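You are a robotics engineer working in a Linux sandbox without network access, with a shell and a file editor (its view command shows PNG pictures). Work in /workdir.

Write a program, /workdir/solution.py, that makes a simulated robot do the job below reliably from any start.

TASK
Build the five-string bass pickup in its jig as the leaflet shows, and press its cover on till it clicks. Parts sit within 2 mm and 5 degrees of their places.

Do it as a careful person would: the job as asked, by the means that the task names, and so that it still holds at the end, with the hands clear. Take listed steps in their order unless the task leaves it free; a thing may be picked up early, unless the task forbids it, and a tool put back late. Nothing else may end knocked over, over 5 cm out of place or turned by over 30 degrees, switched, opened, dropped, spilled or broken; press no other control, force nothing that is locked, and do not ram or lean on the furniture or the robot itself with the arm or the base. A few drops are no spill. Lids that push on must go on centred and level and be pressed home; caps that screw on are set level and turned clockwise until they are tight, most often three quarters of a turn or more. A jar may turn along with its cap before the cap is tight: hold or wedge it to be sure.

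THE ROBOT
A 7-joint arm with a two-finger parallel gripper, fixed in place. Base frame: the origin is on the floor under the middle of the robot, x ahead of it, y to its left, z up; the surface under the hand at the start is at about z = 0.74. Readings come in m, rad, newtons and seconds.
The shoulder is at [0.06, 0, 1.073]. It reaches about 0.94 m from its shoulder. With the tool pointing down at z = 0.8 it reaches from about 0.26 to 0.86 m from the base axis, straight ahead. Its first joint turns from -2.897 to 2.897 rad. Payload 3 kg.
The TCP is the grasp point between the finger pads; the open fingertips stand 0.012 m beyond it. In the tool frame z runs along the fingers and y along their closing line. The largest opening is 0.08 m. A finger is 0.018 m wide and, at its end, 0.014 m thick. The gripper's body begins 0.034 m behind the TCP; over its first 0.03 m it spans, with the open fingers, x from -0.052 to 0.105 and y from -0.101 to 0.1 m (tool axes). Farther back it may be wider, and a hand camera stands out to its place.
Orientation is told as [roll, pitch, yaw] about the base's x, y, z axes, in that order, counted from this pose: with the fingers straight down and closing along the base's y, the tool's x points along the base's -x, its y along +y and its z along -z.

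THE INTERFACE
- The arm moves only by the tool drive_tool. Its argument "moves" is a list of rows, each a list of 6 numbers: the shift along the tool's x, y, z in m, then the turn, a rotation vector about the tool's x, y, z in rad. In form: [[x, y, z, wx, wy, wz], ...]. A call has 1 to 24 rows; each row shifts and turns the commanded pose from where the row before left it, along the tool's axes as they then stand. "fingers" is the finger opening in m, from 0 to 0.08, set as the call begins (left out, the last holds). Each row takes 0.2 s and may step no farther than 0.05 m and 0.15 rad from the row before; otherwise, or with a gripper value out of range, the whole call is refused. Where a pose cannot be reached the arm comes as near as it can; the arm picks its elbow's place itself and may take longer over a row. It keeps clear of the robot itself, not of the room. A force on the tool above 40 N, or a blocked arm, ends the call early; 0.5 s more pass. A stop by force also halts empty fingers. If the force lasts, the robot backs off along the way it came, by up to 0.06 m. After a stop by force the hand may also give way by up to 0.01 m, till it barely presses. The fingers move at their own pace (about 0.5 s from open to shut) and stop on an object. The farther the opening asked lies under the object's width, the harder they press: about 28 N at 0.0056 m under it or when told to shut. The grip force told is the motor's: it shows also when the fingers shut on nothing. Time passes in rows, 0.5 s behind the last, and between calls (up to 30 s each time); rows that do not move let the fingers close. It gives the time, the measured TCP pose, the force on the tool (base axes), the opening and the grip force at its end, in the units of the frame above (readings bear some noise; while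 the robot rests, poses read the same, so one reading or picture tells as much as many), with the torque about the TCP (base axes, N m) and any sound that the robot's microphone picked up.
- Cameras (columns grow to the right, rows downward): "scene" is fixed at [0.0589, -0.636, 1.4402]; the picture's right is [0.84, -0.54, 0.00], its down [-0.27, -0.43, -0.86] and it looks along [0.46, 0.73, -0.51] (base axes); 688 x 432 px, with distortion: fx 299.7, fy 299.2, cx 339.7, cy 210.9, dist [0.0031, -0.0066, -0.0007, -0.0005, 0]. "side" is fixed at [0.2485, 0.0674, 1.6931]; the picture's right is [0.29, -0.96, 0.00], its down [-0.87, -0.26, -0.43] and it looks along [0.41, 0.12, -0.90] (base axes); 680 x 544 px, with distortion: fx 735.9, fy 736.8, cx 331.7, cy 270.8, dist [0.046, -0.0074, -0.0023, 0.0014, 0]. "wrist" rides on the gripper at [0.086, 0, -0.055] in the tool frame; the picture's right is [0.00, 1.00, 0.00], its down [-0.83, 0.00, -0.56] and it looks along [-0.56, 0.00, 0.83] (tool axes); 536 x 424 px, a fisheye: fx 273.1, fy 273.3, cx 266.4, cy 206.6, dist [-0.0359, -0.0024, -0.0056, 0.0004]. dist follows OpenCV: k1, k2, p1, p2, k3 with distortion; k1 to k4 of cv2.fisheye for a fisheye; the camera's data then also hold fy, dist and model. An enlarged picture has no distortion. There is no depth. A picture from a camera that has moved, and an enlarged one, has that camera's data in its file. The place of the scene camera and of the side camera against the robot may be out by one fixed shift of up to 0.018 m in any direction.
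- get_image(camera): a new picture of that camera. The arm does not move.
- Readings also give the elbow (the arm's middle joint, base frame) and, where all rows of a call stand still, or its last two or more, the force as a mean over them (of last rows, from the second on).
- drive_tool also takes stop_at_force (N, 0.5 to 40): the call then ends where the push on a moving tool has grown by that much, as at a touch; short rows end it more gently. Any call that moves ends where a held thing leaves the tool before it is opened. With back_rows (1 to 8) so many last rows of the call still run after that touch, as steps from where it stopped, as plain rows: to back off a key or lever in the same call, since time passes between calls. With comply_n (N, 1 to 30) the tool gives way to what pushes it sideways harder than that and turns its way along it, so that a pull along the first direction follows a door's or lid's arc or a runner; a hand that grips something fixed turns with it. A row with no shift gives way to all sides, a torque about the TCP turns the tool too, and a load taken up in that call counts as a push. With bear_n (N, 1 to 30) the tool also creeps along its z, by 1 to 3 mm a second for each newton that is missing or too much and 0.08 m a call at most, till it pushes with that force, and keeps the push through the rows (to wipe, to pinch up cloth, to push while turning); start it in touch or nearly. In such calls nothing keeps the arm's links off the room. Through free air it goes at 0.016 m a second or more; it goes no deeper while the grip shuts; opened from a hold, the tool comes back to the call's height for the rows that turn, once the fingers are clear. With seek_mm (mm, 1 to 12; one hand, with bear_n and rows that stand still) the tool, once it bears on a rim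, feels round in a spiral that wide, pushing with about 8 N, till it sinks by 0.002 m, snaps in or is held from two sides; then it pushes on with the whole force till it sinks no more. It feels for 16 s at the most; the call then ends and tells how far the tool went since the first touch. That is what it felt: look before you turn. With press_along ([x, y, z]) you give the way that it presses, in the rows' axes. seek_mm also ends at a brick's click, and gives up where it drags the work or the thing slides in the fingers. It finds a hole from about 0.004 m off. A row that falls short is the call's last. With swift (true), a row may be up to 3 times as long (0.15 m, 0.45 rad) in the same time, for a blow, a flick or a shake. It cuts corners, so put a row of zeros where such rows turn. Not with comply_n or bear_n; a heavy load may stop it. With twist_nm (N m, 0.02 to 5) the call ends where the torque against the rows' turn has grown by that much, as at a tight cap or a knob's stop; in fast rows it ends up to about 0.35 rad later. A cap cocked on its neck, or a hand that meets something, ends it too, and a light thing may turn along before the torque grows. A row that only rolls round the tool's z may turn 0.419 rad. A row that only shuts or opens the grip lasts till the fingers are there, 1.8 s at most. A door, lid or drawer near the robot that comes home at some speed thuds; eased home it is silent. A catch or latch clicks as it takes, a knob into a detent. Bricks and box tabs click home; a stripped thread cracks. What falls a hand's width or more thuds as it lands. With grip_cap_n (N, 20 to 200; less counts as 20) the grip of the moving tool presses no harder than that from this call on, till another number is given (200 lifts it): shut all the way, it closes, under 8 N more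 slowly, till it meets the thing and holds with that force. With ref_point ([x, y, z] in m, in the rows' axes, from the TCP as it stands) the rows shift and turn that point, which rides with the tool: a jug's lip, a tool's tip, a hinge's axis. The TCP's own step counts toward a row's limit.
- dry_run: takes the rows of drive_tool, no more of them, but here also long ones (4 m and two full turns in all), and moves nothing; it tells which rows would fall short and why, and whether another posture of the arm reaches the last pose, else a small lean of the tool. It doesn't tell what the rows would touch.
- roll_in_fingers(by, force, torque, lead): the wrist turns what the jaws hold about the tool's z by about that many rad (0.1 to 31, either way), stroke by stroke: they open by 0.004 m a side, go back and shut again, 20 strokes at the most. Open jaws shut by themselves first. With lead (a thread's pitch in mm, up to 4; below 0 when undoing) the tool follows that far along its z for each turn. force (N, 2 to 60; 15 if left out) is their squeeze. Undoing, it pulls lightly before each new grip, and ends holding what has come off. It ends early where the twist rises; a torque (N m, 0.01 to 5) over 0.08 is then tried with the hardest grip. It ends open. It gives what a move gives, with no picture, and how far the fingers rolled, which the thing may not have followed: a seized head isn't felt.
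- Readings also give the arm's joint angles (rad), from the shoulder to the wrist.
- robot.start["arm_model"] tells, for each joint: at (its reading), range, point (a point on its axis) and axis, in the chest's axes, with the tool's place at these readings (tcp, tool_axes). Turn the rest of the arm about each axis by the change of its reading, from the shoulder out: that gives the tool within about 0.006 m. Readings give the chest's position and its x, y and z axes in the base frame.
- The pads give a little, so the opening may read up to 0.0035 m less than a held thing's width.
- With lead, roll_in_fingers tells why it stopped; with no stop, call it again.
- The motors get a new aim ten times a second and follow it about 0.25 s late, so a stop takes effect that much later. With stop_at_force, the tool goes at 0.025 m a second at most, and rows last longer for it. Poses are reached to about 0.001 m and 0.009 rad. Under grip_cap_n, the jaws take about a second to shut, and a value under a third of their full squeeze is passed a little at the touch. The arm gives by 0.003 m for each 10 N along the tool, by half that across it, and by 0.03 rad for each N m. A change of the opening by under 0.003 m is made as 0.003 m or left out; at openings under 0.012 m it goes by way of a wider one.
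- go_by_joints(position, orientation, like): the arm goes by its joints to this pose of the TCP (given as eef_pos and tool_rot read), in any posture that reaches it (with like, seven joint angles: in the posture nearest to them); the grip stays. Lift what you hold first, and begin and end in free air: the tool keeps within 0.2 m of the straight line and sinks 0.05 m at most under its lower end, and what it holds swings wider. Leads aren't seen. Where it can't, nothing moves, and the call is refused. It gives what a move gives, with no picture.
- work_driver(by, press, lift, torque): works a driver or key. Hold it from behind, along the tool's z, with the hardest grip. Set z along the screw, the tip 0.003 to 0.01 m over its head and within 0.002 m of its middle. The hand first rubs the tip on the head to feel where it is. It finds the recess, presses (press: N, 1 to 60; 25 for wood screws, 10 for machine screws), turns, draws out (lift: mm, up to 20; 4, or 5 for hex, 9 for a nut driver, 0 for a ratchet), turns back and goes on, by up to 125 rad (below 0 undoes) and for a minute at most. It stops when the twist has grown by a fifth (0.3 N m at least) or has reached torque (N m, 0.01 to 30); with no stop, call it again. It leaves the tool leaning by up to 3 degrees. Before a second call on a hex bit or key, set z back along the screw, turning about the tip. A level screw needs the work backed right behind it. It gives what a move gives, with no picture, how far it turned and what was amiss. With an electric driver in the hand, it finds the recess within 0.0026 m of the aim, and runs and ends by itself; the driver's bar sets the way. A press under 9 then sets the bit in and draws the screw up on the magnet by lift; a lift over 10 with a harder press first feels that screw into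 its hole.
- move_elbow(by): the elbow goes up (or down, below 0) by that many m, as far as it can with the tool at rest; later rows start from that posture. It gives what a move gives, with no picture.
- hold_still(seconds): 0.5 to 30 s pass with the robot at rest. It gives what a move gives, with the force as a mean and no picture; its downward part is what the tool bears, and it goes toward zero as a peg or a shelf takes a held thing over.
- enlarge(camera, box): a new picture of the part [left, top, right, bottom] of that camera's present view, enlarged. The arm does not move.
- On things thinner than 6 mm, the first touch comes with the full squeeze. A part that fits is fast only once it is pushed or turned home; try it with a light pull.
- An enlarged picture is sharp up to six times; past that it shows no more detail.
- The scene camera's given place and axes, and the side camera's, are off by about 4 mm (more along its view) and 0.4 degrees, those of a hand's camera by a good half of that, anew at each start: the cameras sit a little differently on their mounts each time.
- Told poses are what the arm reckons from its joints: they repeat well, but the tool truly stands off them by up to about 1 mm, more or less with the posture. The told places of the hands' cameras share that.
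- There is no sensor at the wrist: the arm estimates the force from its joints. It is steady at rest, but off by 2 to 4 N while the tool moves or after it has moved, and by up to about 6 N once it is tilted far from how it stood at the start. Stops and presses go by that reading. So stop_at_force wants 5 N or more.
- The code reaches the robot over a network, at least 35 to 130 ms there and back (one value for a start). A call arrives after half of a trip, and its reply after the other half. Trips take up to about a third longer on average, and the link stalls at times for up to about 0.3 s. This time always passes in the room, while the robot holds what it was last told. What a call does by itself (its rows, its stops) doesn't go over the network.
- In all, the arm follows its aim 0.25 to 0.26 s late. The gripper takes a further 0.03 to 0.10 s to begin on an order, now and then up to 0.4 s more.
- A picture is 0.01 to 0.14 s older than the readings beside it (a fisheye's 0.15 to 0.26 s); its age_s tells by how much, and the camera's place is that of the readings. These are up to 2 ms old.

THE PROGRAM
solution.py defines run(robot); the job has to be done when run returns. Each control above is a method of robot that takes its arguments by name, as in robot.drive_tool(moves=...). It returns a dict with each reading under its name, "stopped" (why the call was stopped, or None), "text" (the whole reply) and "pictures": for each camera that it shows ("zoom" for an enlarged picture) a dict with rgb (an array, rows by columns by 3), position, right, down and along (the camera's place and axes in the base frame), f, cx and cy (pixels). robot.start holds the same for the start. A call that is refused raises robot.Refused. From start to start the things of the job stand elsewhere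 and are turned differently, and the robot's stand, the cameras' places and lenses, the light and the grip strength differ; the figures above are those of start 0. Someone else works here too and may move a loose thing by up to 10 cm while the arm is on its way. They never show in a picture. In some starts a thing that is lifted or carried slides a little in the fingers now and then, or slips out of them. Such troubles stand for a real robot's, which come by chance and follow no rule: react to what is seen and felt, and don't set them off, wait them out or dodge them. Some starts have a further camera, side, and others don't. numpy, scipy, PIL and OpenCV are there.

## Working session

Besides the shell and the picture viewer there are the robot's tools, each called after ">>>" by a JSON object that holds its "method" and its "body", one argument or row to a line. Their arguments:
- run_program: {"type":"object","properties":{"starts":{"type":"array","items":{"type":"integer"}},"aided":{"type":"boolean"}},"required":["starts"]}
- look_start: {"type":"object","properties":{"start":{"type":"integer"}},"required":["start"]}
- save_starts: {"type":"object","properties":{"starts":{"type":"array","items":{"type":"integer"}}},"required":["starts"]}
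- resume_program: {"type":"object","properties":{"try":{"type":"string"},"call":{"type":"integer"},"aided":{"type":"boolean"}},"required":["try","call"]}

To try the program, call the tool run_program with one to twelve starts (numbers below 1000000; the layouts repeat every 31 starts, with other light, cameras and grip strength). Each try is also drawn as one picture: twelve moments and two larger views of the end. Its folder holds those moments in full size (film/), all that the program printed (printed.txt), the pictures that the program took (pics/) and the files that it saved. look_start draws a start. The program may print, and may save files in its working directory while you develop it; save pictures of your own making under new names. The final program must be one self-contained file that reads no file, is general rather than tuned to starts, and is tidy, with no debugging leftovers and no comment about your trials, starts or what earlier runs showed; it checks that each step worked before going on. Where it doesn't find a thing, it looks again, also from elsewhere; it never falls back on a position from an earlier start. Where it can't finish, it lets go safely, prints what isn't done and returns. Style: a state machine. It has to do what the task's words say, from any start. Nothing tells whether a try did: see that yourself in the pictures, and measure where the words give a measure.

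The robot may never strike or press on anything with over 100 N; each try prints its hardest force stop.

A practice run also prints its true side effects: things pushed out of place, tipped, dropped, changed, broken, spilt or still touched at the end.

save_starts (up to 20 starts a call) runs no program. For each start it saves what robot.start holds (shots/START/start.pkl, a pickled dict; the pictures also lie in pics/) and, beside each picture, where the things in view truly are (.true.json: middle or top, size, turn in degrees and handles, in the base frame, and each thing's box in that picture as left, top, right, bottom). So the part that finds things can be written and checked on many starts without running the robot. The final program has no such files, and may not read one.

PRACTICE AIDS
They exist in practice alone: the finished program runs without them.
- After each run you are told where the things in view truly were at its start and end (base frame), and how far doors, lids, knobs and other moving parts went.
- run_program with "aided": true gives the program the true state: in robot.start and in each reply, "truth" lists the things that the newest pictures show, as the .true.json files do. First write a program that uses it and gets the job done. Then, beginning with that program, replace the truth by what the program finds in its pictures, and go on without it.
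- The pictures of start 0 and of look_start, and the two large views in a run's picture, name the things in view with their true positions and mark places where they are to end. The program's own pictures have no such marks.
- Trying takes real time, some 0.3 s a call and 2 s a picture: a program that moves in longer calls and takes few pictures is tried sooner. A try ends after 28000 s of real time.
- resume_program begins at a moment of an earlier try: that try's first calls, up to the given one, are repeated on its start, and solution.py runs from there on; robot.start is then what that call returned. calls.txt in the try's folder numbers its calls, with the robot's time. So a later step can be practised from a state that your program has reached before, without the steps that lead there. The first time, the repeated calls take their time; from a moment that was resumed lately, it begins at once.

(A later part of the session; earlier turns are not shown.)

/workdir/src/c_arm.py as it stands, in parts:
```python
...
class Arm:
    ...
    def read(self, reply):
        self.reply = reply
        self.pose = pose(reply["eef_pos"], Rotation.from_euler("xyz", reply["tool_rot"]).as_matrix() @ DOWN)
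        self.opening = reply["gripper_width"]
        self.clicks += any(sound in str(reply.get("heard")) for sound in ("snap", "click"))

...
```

>>> {"method": "run_program", "body": {
  "starts": [232,234,235,236,237,238]
}}

```text
start 232: the program ran to its end; ended at 852 s after 490 calls; force stops 0; side effects: none; picture: runs/032_start232/film.png
truly, at the start (base frame, m): brass baseplate middle [0.155, 0.624, 0.751], turned -12.0 degrees; bar magnet middle [0.599, 0.491, 0.743], turned -147.0 degrees; pickup coil middle [0.289, 0.458, 0.746], turned 123.0 degrees; bar magnet middle [0.509, 0.625, 0.743], turned 51.0 degrees; pickup coil middle [0.3, 0.755, 0.749], turned 96.0 degrees; steel pole middle [0.412, 0.28, 0.748], turned -12.0 degrees; steel pole middle [0.373, 0.358, 0.748], turned 96.0 degrees; steel pole middle [0.481, 0.328, 0.748], turned -142.0 degrees; steel pole middle [0.429, 0.622, 0.748], turned -170.0 degrees; steel pole middle [0.386, 0.425, 0.748], turned 82.0 degrees; steel pole middle [0.46, 0.356, 0.748], turned 128.0 degrees; steel pole middle [0.316, 0.544, 0.748], turned 131.0 degrees; steel pole middle [0.517, 0.522, 0.748], turned 38.0 degrees; steel pole middle [0.353, 0.313, 0.748], turned -136.0 degrees; steel pole middle [0.416, 0.391, 0.748], turned 44.0 degrees; pickup cover middle [0.739, 0.352, 0.75], turned 79.0 degrees
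truly, at the end (base frame, m): brass baseplate middle [0.451, 0.466, 0.77], turned -45.0 degrees; bar magnet middle [0.459, 0.474, 0.767], turned -45.0 degrees; pickup coil middle [0.459, 0.474, 0.776], turned 135.0 degrees; bar magnet middle [0.443, 0.458, 0.767], turned 135.0 degrees; pickup coil middle [0.443, 0.457, 0.776], turned 135.0 degrees; steel pole middle [0.468, 0.433, 0.778], turned -11.0 degrees; steel pole middle [0.484, 0.449, 0.778], turned 111.0 degrees; steel pole middle [0.418, 0.482, 0.778], turned -98.0 degrees; steel pole middle [0.443, 0.458, 0.778], turned 172.0 degrees; steel pole middle [0.435, 0.499, 0.778], turned 97.0 degrees; steel pole middle [0.472, 0.462, 0.778], turned 145.0 degrees; steel pole middle [0.431, 0.47, 0.778], turned 119.0 degrees; steel pole middle [0.46, 0.474, 0.778], turned 53.0 degrees; steel pole middle [0.456, 0.445, 0.778], turned -135.0 degrees; steel pole middle [0.447, 0.486, 0.778], turned 59.0 degrees; pickup cover middle [0.451, 0.466, 0.774], turned 135.0 degrees
near(pole,False) press(cover) calls 491 clock 852 clicks 1
The pickup is built and its cover has clicked home.

start 234: the program ran to its end; ended at 1018 s after 609 calls; force stops 0; side effects: none; picture: runs/032_start234/film.png
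truly, at the start (base frame, m): brass baseplate middle [0.146, 0.509, 0.756], turned -24.0 degrees; bar magnet middle [0.264, 0.755, 0.743], turned -129.0 degrees; pickup coil middle [0.05, 0.596, 0.759], turned -10.0 degrees; bar magnet middle [0.054, 0.491, 0.743], turned 68.0 degrees; pickup coil middle [0.057, 0.772, 0.757], turned 4.0 degrees; steel pole middle [0.206, 0.69, 0.748], turned 23.0 degrees; steel pole middle [0.517, 0.714, 0.748], turned -178.0 degrees; steel pole middle [0.434, 0.504, 0.748], turned -111.0 degrees; steel pole middle [0.607, 0.595, 0.748], turned -170.0 degrees; steel pole middle [0.382, 0.68, 0.748], turned -65.0 degrees; steel pole middle [0.287, 0.694, 0.748], turned -74.0 degrees; steel pole middle [0.43, 0.714, 0.748], turned -108.0 degrees; steel pole middle [0.507, 0.496, 0.748], turned 107.0 degrees; steel pole middle [0.363, 0.471, 0.748], turned 34.0 degrees; steel pole middle [0.26, 0.503, 0.748], turned 84.0 degrees; pickup cover middle [0.464, 0.655, 0.75], turned 0.0 degrees
truly, at the end (base frame, m): brass baseplate middle [0.29, 0.598, 0.77], turned 0.0 degrees; bar magnet middle [0.29, 0.61, 0.767], turned 0.0 degrees; pickup coil middle [0.29, 0.61, 0.776], turned 0.0 degrees; bar magnet middle [0.29, 0.587, 0.767], turned -180.0 degrees; pickup coil middle [0.291, 0.587, 0.776], turned 0.0 degrees; steel pole middle [0.308, 0.61, 0.778], turned 53.0 degrees; steel pole middle [0.308, 0.587, 0.778], turned -103.0 degrees; steel pole middle [0.255, 0.587, 0.778], turned -110.0 degrees; steel pole middle [0.325, 0.587, 0.778], turned -96.0 degrees; steel pole middle [0.29, 0.61, 0.778], turned -34.0 degrees; steel pole middle [0.255, 0.609, 0.778], turned -76.0 degrees; steel pole middle [0.273, 0.587, 0.778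], turned -76.0 degrees; steel pole middle [0.29, 0.587, 0.778], turned 137.0 degrees; steel pole middle [0.325, 0.61, 0.778], turned 95.0 degrees; steel pole middle [0.273, 0.61, 0.778], turned 114.0 degrees; pickup cover middle [0.29, 0.598, 0.774], turned 0.0 degrees
T[pick c68] the fingers did not get the plate
T[pick c145] the magnet has been moved
press(cover) calls 610 clock 1018 clicks 1
The pickup is built and its cover has clicked home.

start 235: the program ran to its end; ended at 936 s after 545 calls; force stops 0; side effects: none; picture: runs/032_start235/film.png
truly, at the start (base frame, m): brass baseplate middle [0.105, 0.626, 0.763], turned 122.0 degrees; bar magnet middle [0.125, 0.475, 0.743], turned -37.0 degrees; pickup coil middle [0.019, 0.604, 0.746], turned -90.0 degrees; bar magnet middle [0.195, 0.714, 0.743], turned 70.0 degrees; pickup coil middle [0.097, 0.713, 0.761], turned -178.0 degrees; steel pole middle [0.352, 0.675, 0.748], turned 168.0 degrees; steel pole middle [0.483, 0.636, 0.748], turned 24.0 degrees; steel pole middle [0.276, 0.457, 0.748], turned 118.0 degrees; steel pole middle [0.487, 0.733, 0.748], turned -146.0 degrees; steel pole middle [0.308, 0.435, 0.748], turned -17.0 degrees; steel pole middle [0.341, 0.714, 0.748], turned 26.0 degrees; steel pole middle [0.273, 0.679, 0.748], turned 136.0 degrees; steel pole middle [0.389, 0.503, 0.748], turned -159.0 degrees; steel pole middle [0.255, 0.486, 0.748], turned 90.0 degrees; steel pole middle [0.489, 0.701, 0.748], turned 21.0 degrees; pickup cover middle [0.332, 0.776, 0.75], turned -180.0 degrees
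truly, at the end (base frame, m): brass baseplate middle [0.29, 0.598, 0.77], turned 180.0 degrees; bar magnet middle [0.29, 0.587, 0.767], turned 179.0 degrees; pickup coil middle [0.29, 0.587, 0.776], turned 0.0 degrees; bar magnet middle [0.29, 0.61, 0.767], turned -180.0 degrees; pickup coil middle [0.29, 0.61, 0.776], turned 180.0 degrees; steel pole middle [0.273, 0.61, 0.778], turned -149.0 degrees; steel pole middle [0.291, 0.587, 0.778], turned 54.0 degrees; steel pole middle [0.255, 0.587, 0.778], turned 117.0 degrees; steel pole middle [0.326, 0.587, 0.778], turned -72.0 degrees; steel pole middle [0.273, 0.587, 0.778], turned 12.0 degrees; steel pole middle [0.308, 0.61, 0.778], turned 70.0 degrees; steel pole middle [0.255, 0.61, 0.778], turned 136.0 degrees; steel pole middle [0.325, 0.61, 0.778], turned -115.0 degrees; steel pole middle [0.29, 0.61, 0.778], turned 120.0 degrees; steel pole middle [0.308, 0.587, 0.778], turned 80.0 degrees; pickup cover middle [0.29, 0.598, 0.774], turned 180.0 degrees
drag(cover) press(cover) calls 546 clock 936 clicks 1
The pickup is built and its cover has clicked home.

start 236: the program ran to its end; ended at 1017 s after 592 calls; force stops 0; side effects: none; picture: runs/032_start236/film.png
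truly, at the start (base frame, m): brass baseplate middle [0.485, 0.134, 0.76], turned -79.0 degrees; bar magnet middle [0.71, -0.037, 0.743], turned 0.0 degrees; pickup coil middle [0.488, -0.108, 0.746], turned -31.0 degrees; bar magnet middle [0.802, -0.046, 0.743], turned -103.0 degrees; pickup coil middle [0.489, 0.022, 0.751], turned -178.0 degrees; steel pole middle [0.496, -0.309, 0.748], turned 8.0 degrees; steel pole middle [0.657, -0.244, 0.748], turned 113.0 degrees; steel pole middle [0.642, -0.287, 0.748], turned -98.0 degrees; steel pole middle [0.769, -0.156, 0.748], turned 138.0 degrees; steel pole middle [0.802, -0.374, 0.748], turned 71.0 degrees; steel pole middle [0.459, -0.169, 0.748], turned 31.0 degrees; steel pole middle [0.747, -0.314, 0.748], turned -35.0 degrees; steel pole middle [0.408, -0.405, 0.748], turned 172.0 degrees; steel pole middle [0.788, -0.228, 0.748], turned -140.0 degrees; steel pole middle [0.683, -0.358, 0.748], turned -169.0 degrees; pickup cover middle [0.727, -0.235, 0.75], turned 77.0 degrees
truly, at the end (base frame, m): brass baseplate middle [0.598, -0.14, 0.77], turned -90.0 degrees; bar magnet middle [0.61, -0.139, 0.767], turned 90.0 degrees; pickup coil middle [0.61, -0.139, 0.776], turned 90.0 degrees; bar magnet middle [0.587, -0.139, 0.767], turned -91.0 degrees; pickup coil middle [0.587, -0.139, 0.776], turned -90.0 degrees; steel pole middle [0.61, -0.174, 0.778], turned 67.0 degrees; steel pole middle [0.61, -0.104, 0.778], turned 114.0 degrees; steel pole middle [0.61, -0.139, 0.778], turned -53.0 degrees; steel pole middle [0.61, -0.157, 0.778], turned 169.0 degrees; steel pole middle [0.586, -0.157, 0.778], turned 137.0 degrees; steel pole middle [0.61, -0.122, 0.778], turned 91.0 degrees; steel pole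 middle [0.587, -0.122, 0.778], turned 11.0 degrees; steel pole middle [0.587, -0.175, 0.778], turned -143.0 degrees; steel pole middle [0.587, -0.104, 0.778], turned -108.0 degrees; steel pole middle [0.587, -0.139, 0.778], turned -145.0 degrees; pickup cover middle [0.598, -0.14, 0.774], turned 90.0 degrees
T[drag c131] the magnet has been moved
near(coil,False) T[set_down c244] stopped in row 4: the held thing left the tool; the commanded pose is 
press(cover) calls 593 clock 1017 clicks 1
The pickup is built and its cover has clicked home.

start 237: the program ran to its end; ended at 1243 s after 760 calls; force stops 1, the hardest at 40 N; side effects: none; picture: runs/032_start237/film.png
truly, at the start (base frame, m): brass baseplate middle [0.339, 0.518, 0.763], turned 120.0 degrees; bar magnet middle [0.523, 0.626, 0.743], turned -177.0 degrees; pickup coil middle [0.564, 0.385, 0.746], turned -41.0 degrees; bar magnet middle [0.421, 0.568, 0.752], turned -75.0 degrees; pickup coil middle [0.408, 0.763, 0.755], turned 94.0 degrees; steel pole middle [0.319, 0.381, 0.748], turned 60.0 degrees; steel pole middle [0.493, 0.574, 0.748], turned -80.0 degrees; steel pole middle [0.323, 0.346, 0.748], turned 29.0 degrees; steel pole middle [0.543, 0.517, 0.748], turned 59.0 degrees; steel pole middle [0.597, 0.42, 0.748], turned 35.0 degrees; steel pole middle [0.264, 0.356, 0.748], turned 83.0 degrees; steel pole middle [0.562, 0.091, 0.748], turned 175.0 degrees; steel pole middle [0.441, 0.326, 0.748], turned 150.0 degrees; steel pole middle [0.667, 0.281, 0.748], turned -80.0 degrees; steel pole middle [0.366, 0.358, 0.748], turned 134.0 degrees; pickup cover middle [0.685, 0.44, 0.75], turned 0.0 degrees
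truly, at the end (base frame, m): brass baseplate middle [0.451, 0.466, 0.77], turned 135.0 degrees; bar magnet middle [0.46, 0.474, 0.767], turned 135.0 degrees; pickup coil middle [0.443, 0.458, 0.776], turned -45.0 degrees; bar magnet middle [0.443, 0.458, 0.767], turned -45.0 degrees; pickup coil middle [0.46, 0.474, 0.776], turned 135.0 degrees; steel pole middle [0.468, 0.433, 0.778], turned 29.0 degrees; steel pole middle [0.447, 0.486, 0.778], turned -66.0 degrees; steel pole middle [0.419, 0.483, 0.778], turned 12.0 degrees; steel pole middle [0.435, 0.499, 0.778], turned 74.0 degrees; steel pole middle [0.485, 0.449, 0.778], turned 50.0 degrees; steel pole middle [0.431, 0.47, 0.778], turned 68.0 degrees; steel pole middle [0.456, 0.445, 0.778], turned -154.0 degrees; steel pole middle [0.472, 0.461, 0.778], turned 163.0 degrees; steel pole middle [0.443, 0.458, 0.778], turned -65.0 degrees; steel pole middle [0.46, 0.474, 0.778], turned 144.0 degrees; pickup cover middle [0.451, 0.466, 0.774], turned 135.0 degrees
set_down(magnet) T[drag c269] stopped in row 8: the force on the tool passed its limit at 40 N (the 
drag(coil) T[insert c501] stopped in row 3: the held thing left the tool; the commanded pose is 
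near(pole,False) T[examine c543] the pole is not where it was seen
set_down(pole) press(cover) calls 761 clock 1243 clicks 1
The pickup is built and its cover has clicked home.

start 238: the program ran to its end; ended at 1174 s after 670 calls; force stops 0; side effects: none; picture: runs/032_start238/film.png
truly, at the start (base frame, m): brass baseplate middle [0.539, -0.054, 0.76], turned -67.0 degrees; bar magnet middle [0.496, -0.207, 0.743], turned -143.0 degrees; pickup coil middle [0.666, 0.065, 0.746], turned 173.0 degrees; bar magnet middle [0.687, -0.068, 0.743], turned -5.0 degrees; pickup coil middle [0.784, 0.033, 0.751], turned 126.0 degrees; steel pole middle [0.643, -0.303, 0.748], turned 167.0 degrees; steel pole middle [0.409, -0.213, 0.748], turned 56.0 degrees; steel pole middle [0.684, -0.47, 0.748], turned 27.0 degrees; steel pole middle [0.457, -0.136, 0.748], turned 62.0 degrees; steel pole middle [0.475, -0.541, 0.748], turned -12.0 degrees; steel pole middle [0.555, -0.516, 0.748], turned -156.0 degrees; steel pole middle [0.742, -0.421, 0.748], turned -46.0 degrees; steel pole middle [0.67, -0.391, 0.748], turned 114.0 degrees; steel pole middle [0.67, -0.328, 0.748], turned -97.0 degrees; steel pole middle [0.679, -0.277, 0.748], turned -144.0 degrees; pickup cover middle [0.744, -0.132, 0.75], turned -149.0 degrees
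truly, at the end (base frame, m): brass baseplate middle [0.598, -0.191, 0.77], turned -90.0 degrees; bar magnet middle [0.61, -0.19, 0.767], turned -90.0 degrees; pickup coil middle [0.61, -0.191, 0.776], turned -90.0 degrees; bar magnet middle [0.587, -0.191, 0.767], turned 90.0 degrees; pickup coil middle [0.587, -0.191, 0.776], turned 90.0 degrees; steel pole middle [0.61, -0.173, 0.778], turned -148.0 degrees; steel pole middle [0.61, -0.225, 0.778], turned 113.0 degrees; steel pole middle [0.587, -0.191, 0.778], turned 41.0 degrees; steel pole middle [0.61, -0.191, 0.778], turned 92.0 degrees; steel pole middle [0.587, -0.226, 0.778], turned -38.0 degrees; steel pole middle [0.587, -0.208, 0.778], turned -110.0 degrees; steel pole middle [0.587, -0.173, 0.778], turned -14.0 degrees; steel pole middle [0.587, -0.156, 0.778], turned 115.0 degrees; steel pole middle [0.61, -0.208, 0.778], turned -54.0 degrees; steel pole middle [0.61, -0.156, 0.778], turned -130.0 degrees; pickup cover middle [0.598, -0.19, 0.774], turned -90.0 degrees
T[insert c97] stopped in row 4: the held thing left the tool; the commanded pose is 
drag(magnet) near(coil,False) set_down(coil) tip(coil) press(cover) calls 671 clock 1174 clicks 1
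The pickup is built and its cover has clicked home.
```

```bash
cd /workdir; grep -B28 -A19 "TROUBLE stopped in row 8" runs/032_start237/log.txt | grep -v -E "^    pole|== choose|fingers|== recover|fit jig" | cut -c1-215 | tail -24; python - <<'E'
import json,glob
for d in ('runs/032_start237','runs/031_start229'):
    L=open(d+'/calls.txt').read().split('\n'); n=268 if '237' in d else 129
    print(L[n-6:n+2])
E
grep -c "^== drag" runs/02[3-9]*/log.txt runs/03*/log.txt | awk -F: '{s+=$2} END{print s" drags"}'; grep -h -A6 "^== drag" runs/02[3-9]*/log.txt runs/03*/log.txt | grep TROUBLE | cut -c1-70 | sort | uniq -c
```

```text
      fit coil v[57] [-0.16  0.31 -0.05] [0.19 0.12 0.28] 0.81
      fit plate v[57] [-0.56  0.59 -0.05] [ 0.03 -0.   -0.08] 0.75
      fit coil v[58] [-0.22  0.29 -0.04] [0.18 0.13 0.27] 0.83
      fit plate v[58] [-0.55  0.57 -0.07] [ 0.03  0.01 -0.09] 0.75
      centred in 1: [-0.54 -0.15 -0.15] [-0.29  0.05  0.17]
      feel 6 True left [ 0.2   0.2  -2.75] F [-0.5  0.4  3. ]
      let go at [-0.54  0.13 -0.25] [-0.29  0.05  0.17]
== check call250 t403 coil
      fit coil v[59, 60] [-0.27  0.5  -0.13] [-1.5  -0.04 -0.03] 0.76
    EXAMINE None coil [563.89 385.15 746.4 ] 0.1s
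== examine call258 t416 coil
      seen coil v61 [0.07 0.05 0.  ] 0.84 True tilt 0.0
    DRAG None coil [563.96 385.2  746.4 ] 0.7s
== drag call262 t424 coil
      fit coil v[62] [ 0.14  0.22 -0.37] [ 0.01 -0.   -0.01] 0.69
      feel 6 True left [-1.14  0.1  -4.7 ] F [ 0.2 -1.3  2. ]
      EXTRA {'stopped in row 8': 'the force on the tool passed its limit at 40 N (the readings are from after the stop); the commanded pose is now the measured one'} [0.2, -1.9, -0.2] [566.9 393.7 764.3]
   TROUBLE stopped in row 8: the force on the tool passed its limit at 40 N (the readings are from after the stop); the commanded pose is now the measured one
== survey call270 t440 coil
    tray [362.86 631.49 747.9 ] 0.79 True 
    holder [555.48 315.95 746.7 ] 0.97 True 
    leaflet [668.79 683.53 871.28] 1.00 False toppled
    cover [685.59 440.65 750.9 ] 0.86 True 
    coil [566.09 394.26 746.4 ] 0.86 True 
['263 427.9 s drive_tool', '264 429.4 s drive_tool', '265 429.5 s enlarge', '266 434.9 s drive_tool', '267 436.4 s drive_tool', '268 438.4 s drive_tool', '269 439.6 s drive_tool', '270 441.0 s drive_tool']
['124 220.7 s drive_tool', '125 220.8 s enlarge', '126 226.2 s drive_tool', '127 228.1 s drive_tool', '128 233.5 s drive_tool', '129 237.9 s drive_tool', '130 239.1 s drive_tool', '131 240.5 s drive_tool']
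66 drags
      2    TROUBLE stopped in row 13: the force on the tool passed its limit a
      1    TROUBLE stopped in row 19: the force on the tool passed its limit a
      1    TROUBLE stopped in row 8: the force on the tool passed its limit at
      1    TROUBLE the magnet has been moved
      2    TROUBLE the magnet was not felt
```

```bash
cd /workdir && ls && wc -l src/*.py && awk 'length>120' src/*.py | head && cat build.py
```

```text
build.py
det.sh
dev
lib.py
mont.py
pics
runs
sheet.py
shots
solution.py
src
start0
tr.py
v
  208 src/a_geom.py
   91 src/b_shapes.py
  121 src/c_arm.py
  144 src/d_eye.py
  153 src/e_search.py
   73 src/f_survey.py
  236 src/g_things.py
  245 src/h_plan.py
  199 src/i_bench.py
  431 src/j_job.py
 1901 total
"""python build.py [dev-file ...] : src/*.py (+ dev files) -> solution.py"""
import sys,glob
txt=''.join(open(f).read() for f in sorted(glob.glob('src/*.py')))
open('lib.py','w').write(txt)
for f in sys.argv[1:]: txt+='\n\n'+open(f).read()
if len(sys.argv)>1 and sys.argv[1]!='-': open('solution.py','w').write(txt)
compile(txt,'solution.py','exec')
```

```bash
cd /workdir && cat src/j_job.py
```

```text
# ---------------------------------------------------------------- the job, as a state machine

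State = Enum("State", "LOCATE SURVEY CHOOSE EXAMINE PICK DRAG TIP INSERT SET_DOWN CHECK PRESS RECOVER FINISH END")
# state: how the part is handled; way: the poses for that; then: the state after a pick.
Plan = namedtuple("Plan", "state part way then")

MOST_SETBACKS = 24
MOST_STEPS = 400
TABLE_DROP = 1.5 * MM
# What a fit or a plan may raise when a picture gives it nothing to work on.
RECKONING_ERRORS = (ArithmeticError, LookupError, ValueError, cv2.error)
# Spots to look at (along and across the jig) and the reach of the search, for each survey in turn.
SURVEYS = [
    ([(a * s, b) for b, s in ((-0.16, 1), (0.0, -1), (0.15, 1)) for a in (-0.32, -0.16, 0, 0.16, 0.32)], (0.40, 0.30)),
    ([(a * s, b) for b, s in ((-0.24, 1), (-0.1, -1), (0.04, 1), (0.17, -1))
      for a in (-0.4, -0.24, -0.08, 0.08, 0.24, 0.4)], (0.5, 0.38)),
]
# Wrist twists (degrees, the best first) for two looks at a thing from different sides.
SIDES_TO_LOOK_FROM = ((-20, -50, 10, -85), (120, 90, 150, 60, 180))
# The part that each kind is lined up with.
BASES = {"magnet": "plate", "coil": "plate", "pole": "coil", "cover": "plate"}
FOOTPRINT = np.array([(a * 57, b * 30, 26) for a, b in QUADRANTS]) * MM


class Job:
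    """Each state is the method of its name, which gives the next state."""

    def __init__(self, robot):
        self.arm = Arm(robot)
        self.eye = Eye(self.arm)
        self.bench = None
        self.plan = None
        self.gripped = self.held = None
        self.seat = None
        self.tried = []
        self.survey_turn = 0
        self.setbacks = []

    # ------------------------------------------------------------ moves that several states use

    def go(self, goal, opening=None):
        body = [hand_points(0.08), hand_points(0.0)]
        if self.held is not None:
            body.append(apply(self.held, self.plan.part.shape.points[::3]))
        options = {} if opening is None else {"fingers": float(opening)}
        way = route(self.arm.pose, goal, self.bench.ground(), np.vstack(body))
        self.arm.follow(way[:4])
        self.arm.follow(way[4:], **options)
        self.arm.slide(goal, 20 * MM, rest=3, **options)

    def views_from_above(self, points):
        """Yields views of the points from two sides, as far as the arm can get there."""
        for twists in SIDES_TO_LOOK_FROM:
            stand = next(vantages(self.eye, points.mean(axis=0), self.bench.ground(), twists), None)
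            if stand is not None:
                self.go(stand, 0.08)
                yield self.eye.look(points, 14)

    def let_go(self):
        self.held = None
        self.arm.fingers(self.plan.way.width + RELEASE)
        self.arm.slide(shift(*way_in(self.arm.pose) * 20 * MM) @ self.arm.pose, 5 * MM)

    def find_in_hand(self, view):
        """Finds how the part sits between the fingers, in which it may have slid or swung."""
        kind, T = self.plan.part.kind, view.tool @ self.gripped
        spread = spread_of(kind, np.array([0.6, 0.6, 1.2]) * MM, 0.04)
        moves = itertools.product((0,) if kind == "pole" else (0, -6, 6, -12, 12), (0, 2, 4, 7), (0, -10, 10, -20, 20))
        hands = [shift(z=-z * MM) @ view.tool @ shift(x * MM) @ turn(Y * np.radians(pitch))
                 for x, z, pitch in sorted(moves, key=norm)]
        steps = [difference(T, hand @ self.gripped) for hand in hands]
        T, agreement = best_fit(kind, T, [view], spread, 2.5 * MM, (), steps, 0.68)
        if agreement < 0.35:
            raise Trouble(f"the {kind} does not show in the fingers")
        self.held = inverse(view.tool) @ T

    def sight_jig(self, view, in_hand=()):
        """The jig's pose as this view shows it, and how well that agrees."""
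        blockers = [*in_hand, *blockers_of(self.bench.built.values())]
        return best_fit("jig", self.bench.jig, [view], np.repeat([1.5 * MM, 0.005], 3), 2.5 * MM, blockers)

    def sight_seat(self):
        """Looks at the held part and at its seat. Gives the jig's pose as that seat bears it out."""
        bench, part = self.bench, self.plan.part
        corners = apply(self.arm.pose @ self.held, part.shape.corners)
        view = self.eye.look(np.vstack([corners, apply(bench.jig, FOOTPRINT)]), 12)
        self.find_in_hand(view)
        in_hand = [(part.shape, view.tool @ self.held)]
        jig, agreement = self.sight_jig(view, in_hand)
        if part.kind in BASES:
            base = bench.built[BASES[part.kind], self.seat // len(HOLES)]
            move = jig @ inverse(bench.jig)
            others = [(t.shape, move @ t.T) for t in [bench.frame, *bench.built.values()] if t is not base]
            spread = [0.6 * MM, 0.6 * MM, 0.2 * MM, 0.002, 0.002, 0.01]
            T, base_agreement = best_fit(base.kind, move @ base.T, [view], spread, 1.2 * MM, in_hand + others)
            if base_agreement > 0.25:
                return T @ inverse(base.T) @ bench.jig
        if agreement < 0.3:
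            raise Trouble(f"the seat for the {part.kind} does not show")
        return jig

    def centre(self, target):
        """Brings the held part to the target. What the arm's coarse steps leave is made up by a slight tilt."""
        arm, part = self.arm, self.plan.part
        play = HANDLING[part.kind].play * MM
        foot = part.shape.corners[part.shape.corners[:, 2] < 0.1 * MM]
        for attempt in range(8):
            T = arm.pose @ self.held
            misses = apply(target, foot) - apply(T, foot)
            if norm(misses[:, :2]).max() < play * (1 + attempt / 8):
                return
            miss, lever = misses.mean(axis=0) * [1, 1, 0], T[:3, 3] - arm.pose[:3, 3]
            if part.kind == "pole" and norm(miss) < 0.8 * MM:
                tilt = turn(np.cross(lever, miss) / norm(lever) ** 2)
                arm.slide(pose(arm.pose[:3, 3], (tilt @ arm.pose)[:3, :3]), rest=3)
            else:
                arm.slide(target @ inverse(self.held), rest=3)

    # ------------------------------------------------------------ the states

    def locate(self):
        rough = find_jig(self.arm, self.eye)
        jig = calibrate(self.eye, rough, calibration_views(self.arm, self.eye, rough))
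        if jig is None:
            raise Trouble("the views of the jig do not agree")
        self.bench = Bench(jig)
        return State.SURVEY

    def survey(self):
        spots, reach = SURVEYS[self.survey_turn % len(SURVEYS)]
        views = []
        for stand in survey_stands(self.eye, self.bench.jig, spots):
            if views:
                self.arm.travel(stand)
            else:
                self.go(stand, 0.08)
            views.append(self.eye.enlarge([151, 92, 381, 290]))
        has_grown = self.bench.note_poles_in_holes(views)
        self.bench.take_stock(views, *reach)
        return State.CHECK if has_grown else State.CHOOSE

    def choose(self):
        bench, kind = self.bench, self.bench.next_kind()
        if kind is None:
            return State.FINISH
        wanted = [thing for thing in bench.loose if thing.kind == kind]
        if not wanted:
            self.survey_turn += 1
            raise Trouble(f"no {kind} was found")
        self.plan = next(plans(bench, wanted, self.tried), None)
        if self.plan is None:
            self.tried.clear()
            self.survey_turn += 1
            raise Trouble(f"no {kind} can be reached")
        return self.plan.state if self.plan.part.close_views else State.EXAMINE

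    def examine(self):
        bench, part = self.bench, self.plan.part
        views, seen = [], part
        for view in self.views_from_above(part.corners):
            views.append(view)
            seen = seen_again(part, seen.T, views, bench)
            if part.on_table and seen.on_table and seen.agreement > 0.55:
                break
        if views and seen.agreement < 0.5:
            seen = bench.search_near(part, views) or seen
        if not views or not is_borne_out(seen):
            bench.empty_places.append((part.kind, part.middle))
            raise Trouble(f"the {part.kind} is not where it was seen")
        bench.loose.remove(part)
        for index in bench.free_seats(part.kind):
            if bench.is_at_seat(part.kind, index, seen.T, views) and bench.is_down(part.kind, index, seen.T):
                bench.build(part.kind, index)
                return State.CHECK
        seen.close_views = views
        bench.loose.append(seen)
        return State.CHOOSE

    def pick(self):
        arm, part, grasp = self.arm, self.plan.part, self.plan.way
        up = way_in(grasp.tool)
        rise = part.corners[:, 2].max() - apply(grasp.tool, Z * FINGERTIP)[2] + 12 * MM
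        self.go(shift(*up * rise) @ grasp.tool, grasp.opening)
        tool = self.follow_part(part) @ grasp.tool
        arm.settle(shift(*up * rise) @ tool)
        skims = part.on_table and apply(tool, hand_points(grasp.width))[:, 2].min() < self.bench.table + 1.5 * MM
        touched = arm.feel(shift(*-up * 4 * MM * skims) @ tool)
        too_high = (arm.pose - tool)[:3, 3] @ up
        if touched and too_high > 2 * MM:
            self.tried.append(tool)
            raise Trouble(f"the fingers met something on their way to the {part.kind}")
        if too_high < -0.6 * MM and not skims:
            arm.slide(shift(*up * MM) @ arm.pose, rest=3)
        arm.fingers(0)
        if not -4.5 * MM < arm.opening - grasp.width < 2 * MM:
            self.tried.append(tool)
            arm.fingers(grasp.opening)
            raise Trouble(f"the fingers did not get the {part.kind}")
        self.gripped = self.held = shift(difference(arm.pose, tool)[0]) @ grasp.held
        self.bench.loose.remove(part)
        arm.slide(shift(*up * 15 * MM) @ arm.pose, 4 * MM, rest=0)
        return self.plan.then

    def follow_part(self, part):
        """Looks at the part from just above it, and gives the move by which it is off its known pose."""
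        view = self.eye.look(part.corners, 14)
        others = blockers_of(self.bench.near(part.middle, without=part))
        spread = spread_of(part.kind, 2 * MM, 0.03)
        if part.on_table:
            upright = np.abs(part.T[2, :3])
            spread *= np.r_[1 - 0.75 * upright, 0.03 + upright]
        T, agreement = best_fit(part.kind, part.T, [view], spread, 3 * MM, others)
        if agreement < 0.3:
            raise Trouble(f"the {part.kind} has been moved")
        if not part.on_table:
            T, _ = best_fit(part.kind, T, [*part.close_views, view], spread, 1.5 * MM, others)
        return T @ inverse(part.T)

    def insert(self):
        arm, bench, kind = self.arm, self.bench, self.plan.part.kind
        handling, self.seat = HANDLING[kind], bench.free_seats(kind)[0]
        ground, width = bench.ground(), self.plan.way.width

        def placing_now():
            return best_placing(self.held, width, bench.seat_goals(kind), ground, (handling.drop + 1) * MM)

        def over(goal, height):
            return shift(z=(handling.entry + height) * MM) @ goal

        arm.clicks = 0
        placing = placing_now()
        if placing is not None:
            self.go(over(placing.goal, 10) @ inverse(self.held))
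            self.sight_seat()
            placing = placing_now()
        if placing is None:
            return State.SET_DOWN
        if norm(difference(arm.pose @ self.held, placing.goal)[3:]) > 0.5:
            self.go(over(placing.goal, 10) @ inverse(self.held))
        for offset in ((0, 0), (0, 0), (0.6, 0), (-0.6, 0), (0, 0.6), (0, -0.6)):
            arm.slide(over(placing.goal, 3) @ inverse(self.held), rest=3)
            goal = self.sight_seat() @ inverse(bench.jig) @ placing.goal @ shift(*np.multiply(offset, MM))
            self.centre(over(goal, 3))
            height = (arm.pose @ self.held)[2, 3] - goal[2, 3]
            arm.feel(shift(z=placing.drop - height - 3 * MM) @ arm.pose)
            height = (arm.pose @ self.held)[2, 3] - goal[2, 3]
            if height < (handling.entry + placing.drop / MM) / 2 * MM:
                if placing.drop > 0:
                    arm.rise(1 * MM)
                bench.build(kind, self.seat)
                self.let_go()
                if kind == "cover":
                    return State.PRESS
                return State.CHOOSE if kind == "pole" and bench.free_seats(kind) else State.CHECK
            arm.rise(3 * MM)
        return State.SET_DOWN

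    def set_down(self):
        arm, bench, part = self.arm, self.bench, self.plan.part
        ground, width = bench.ground(), self.plan.way.width
        placings = (best_placing(self.held, width, bench.table_goals(part, ground, attitudes), ground, drop)
                    for drop in (TABLE_DROP, 15 * MM) for attitudes in ways_to_rest(part))
        placing = next(filter(None, placings), None)
        if placing is None:
            raise Trouble(f"there is no place to put the {part.kind}")
        self.go(shift(z=25 * MM) @ placing.tool)
        arm.feel(shift(z=-8 * MM) @ placing.tool)
        T = settle_on_table(part.shape, arm.pose @ self.held, bench.table)
        self.let_go()
        bench.loose.append(Thing(part.kind, canonical(part.kind, T), on_table=True))
        return State.CHOOSE

    def drag(self):
        arm, part = self.arm, self.plan.part
        tool, opening, path = self.plan.way
        self.tried.append(tool)
        self.go(shift(z=25 * MM) @ tool, opening)
        self.follow_part(part)
        if not arm.feel(shift(z=-5 * MM) @ tool):
            raise Trouble(f"the {part.kind} was not felt")
        stops = [shift(*offset) @ arm.pose for offset in [(0, 0), *path]]
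        steps = [T for a, b in zip(stops, stops[1:]) for T in line(a, b, 3 * MM)]
        arm.follow(stops[:1] * 3 + steps, rest=1, bear_n=7, press_along=(-arm.pose[2, :3]).tolist())
        arm.rise(20 * MM)
        self.bench.loose[self.bench.loose.index(part)] = Thing(part.kind, shift(*path[-1]) @ part.T)
        return State.SURVEY

    def tip(self):
        arm, part = self.arm, self.plan.part
        tools, opening = self.plan.way
        self.tried.append(tools[0])
        self.go(shift(z=18 * MM) @ tools[0], opening)
        move = self.follow_part(part)
        arm.settle(shift(z=18 * MM) @ move @ tools[0])
        if not arm.feel(shift(z=-5 * MM) @ move @ tools[0]):
            raise Trouble(f"the {part.kind} was not felt")
        move = shift(z=-1.5 * MM) @ arm.pose @ inverse(tools[0])
        arm.follow([move @ tool for tool in tools], rest=1)
        arm.rise(20 * MM)
        return State.SURVEY

    def check(self):
        """Looks at the uppermost layer of the pickup from two sides."""
        bench, kind = self.bench, self.bench.last_kind()
        views = list(self.views_from_above(bench.frame.corners))
        for view in views:
            view.tool = bench.jig @ inverse(self.sight_jig(view)[0]) @ view.tool
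        for index in [index for other, index in bench.built if other == kind]:
            thing, T = bench.built[kind, index], bench.sight_at_seat(kind, index, views)
            is_home = T is not None and (thing.felt_home or bench.is_down(kind, index, T))
            if self.arm.clicks if kind == "cover" else is_home:
                continue
            if T is not None and thing.presses < 2:
                self.seat = index
                return State.PRESS
            del bench.built[kind, index]
            raise Trouble(f"a {kind} does not sit in its place")
        return State.CHOOSE

    def press(self):
        arm, kind = self.arm, self.bench.last_kind()
        thing = self.bench.built[kind, self.seat]
        ways = presses(thing, self.bench.ground(without=thing))
        if not ways:
            raise Trouble(f"there is no room to press on the {kind}")
        tool, opening = ways[0]
        self.go(shift(z=(HANDLING[kind].entry + 8) * MM) @ tool, opening)
        arm.settle(shift(z=(HANDLING[kind].entry + 8) * MM) @ tool)
        arm.feel(shift(z=-4 * MM) @ tool)
        thing.presses, thing.felt_home = thing.presses + 1, arm.pose[2, 3] < tool[2, 3] + 1.2 * MM
        for force in (28, 33):
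            if kind == "cover" and not arm.clicks:
                arm.feel(shift(z=-20 * MM) @ tool, force=force)
        arm.rise(20 * MM)
        return State.CHECK

    def recover(self):
        if len(self.setbacks) > MOST_SETBACKS:
            return State.FINISH
        if self.bench is None:
            return State.LOCATE
        if self.held is not None:
            self.arm.fingers(0)
            if self.arm.opening > 3 * MM:
                return State.SET_DOWN
        self.held = None
        self.arm.fingers(self.arm.opening + RELEASE)
        return State.SURVEY

    def finish(self):
        if self.held is not None:
            self.arm.feel(shift(z=self.bench.table - self.arm.pose[2, 3]) @ self.arm.pose)
            self.let_go()
        self.arm.rise(max(TABLE_GUESS + 0.16 - self.arm.pose[2, 3], 0.01), 20 * MM)
        return State.END

    def report(self):
        missing = {kind: len(self.bench.free_seats(kind) if self.bench else SEATS[kind]) for kind in SEATS}
        undone = [f"{count} x {kind} not fitted" for kind, count in missing.items() if count]
        if undone or not self.arm.clicks:
            print("Not done:", ", ".join([*undone, "the cover has not clicked"]))
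            print("Last trouble:", self.setbacks[-1] if self.setbacks else "too many steps")
        else:
            print("The pickup is built and its cover has clicked home.")


def ways_to_rest(part):
    """Sets of attitudes in which the part may be put on the table, the most useful first.

    A lying pole is best let go at a tilt from which it settles upright."""
    if not is_toppled(part):
        return [[resting(part.shape)]]
    if part.kind != "pole":
        return [[resting(part.shape, roll=90)]]
    standing = [[resting(part.shape, pitch=end + side * tilt) for end in (0, 180) for side in (1, -1)]
                for tilt in (13, 17)]
    return standing + [[resting(part.shape, pitch=pitch) for pitch in (90, -90)]]


def plans(bench, wanted, tried):
    """Yields ways to get on with one of the wanted parts, the most direct first."""
    def carry(part, ground, goals, drop, then):
        grasp = best_grasp(part, goals, ground, drop, tried)
        if grasp:
            yield Plan(State.PICK, part, grasp, then)

    def aside(part):
        ground = bench.ground(without=part)
        way = is_toppled(part) and part.on_table and part.kind != "pole" and tipping_path(part, ground)
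        if way and not is_among(way[0][0], tried):
            yield Plan(State.TIP, part, way, None)
        for attitudes in ways_to_rest(part):
            yield from carry(part, ground, bench.table_goals(part, ground, attitudes), TABLE_DROP, State.SET_DOWN)
        ways = presses(part, ground) if part.kind != "pole" else []
        for tool, opening in [way for way in ways if not is_among(way[0], tried)][:6]:
            path = drag_path(part, tool, opening, ground)
            if path is not None:
                yield Plan(State.DRAG, part, (tool, opening, path), None)

    strays = [thing for thing in bench.loose if bench.is_on_work(thing)]
    parts = sorted(map(bench.uppermost, strays or wanted),
                   key=lambda part: (not part.close_views, norm(part.middle - bench.jig[:3, 3])))
    for part in parts:
        if part in wanted and not is_toppled(part) and all(stray is part for stray in strays):
            drop = HANDLING[part.kind].drop * MM
            yield from carry(part, bench.ground(without=part), bench.seat_goals(part.kind), drop, State.INSERT)
    for part in parts:
        if not part.close_views:
            yield Plan(State.EXAMINE, part, None, None)
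        yield from aside(part)
    for other in bench.loose:
        if other not in parts and any(gap_between(other, part) < 30 * MM for part in parts):
            yield from aside(other)


def run(robot):
    job = Job(robot)
    state = State.LOCATE
    for step in itertools.count():
        if step == MOST_STEPS:
            state = State.FINISH
        try:
            state = getattr(job, state.name.lower())()
        except (Trouble, robot.Refused, *RECKONING_ERRORS) as trouble:
            job.setbacks.append(str(trouble))
            state = State.END if state is State.FINISH else State.RECOVER
        if state is State.END:
            break
    job.report()
```

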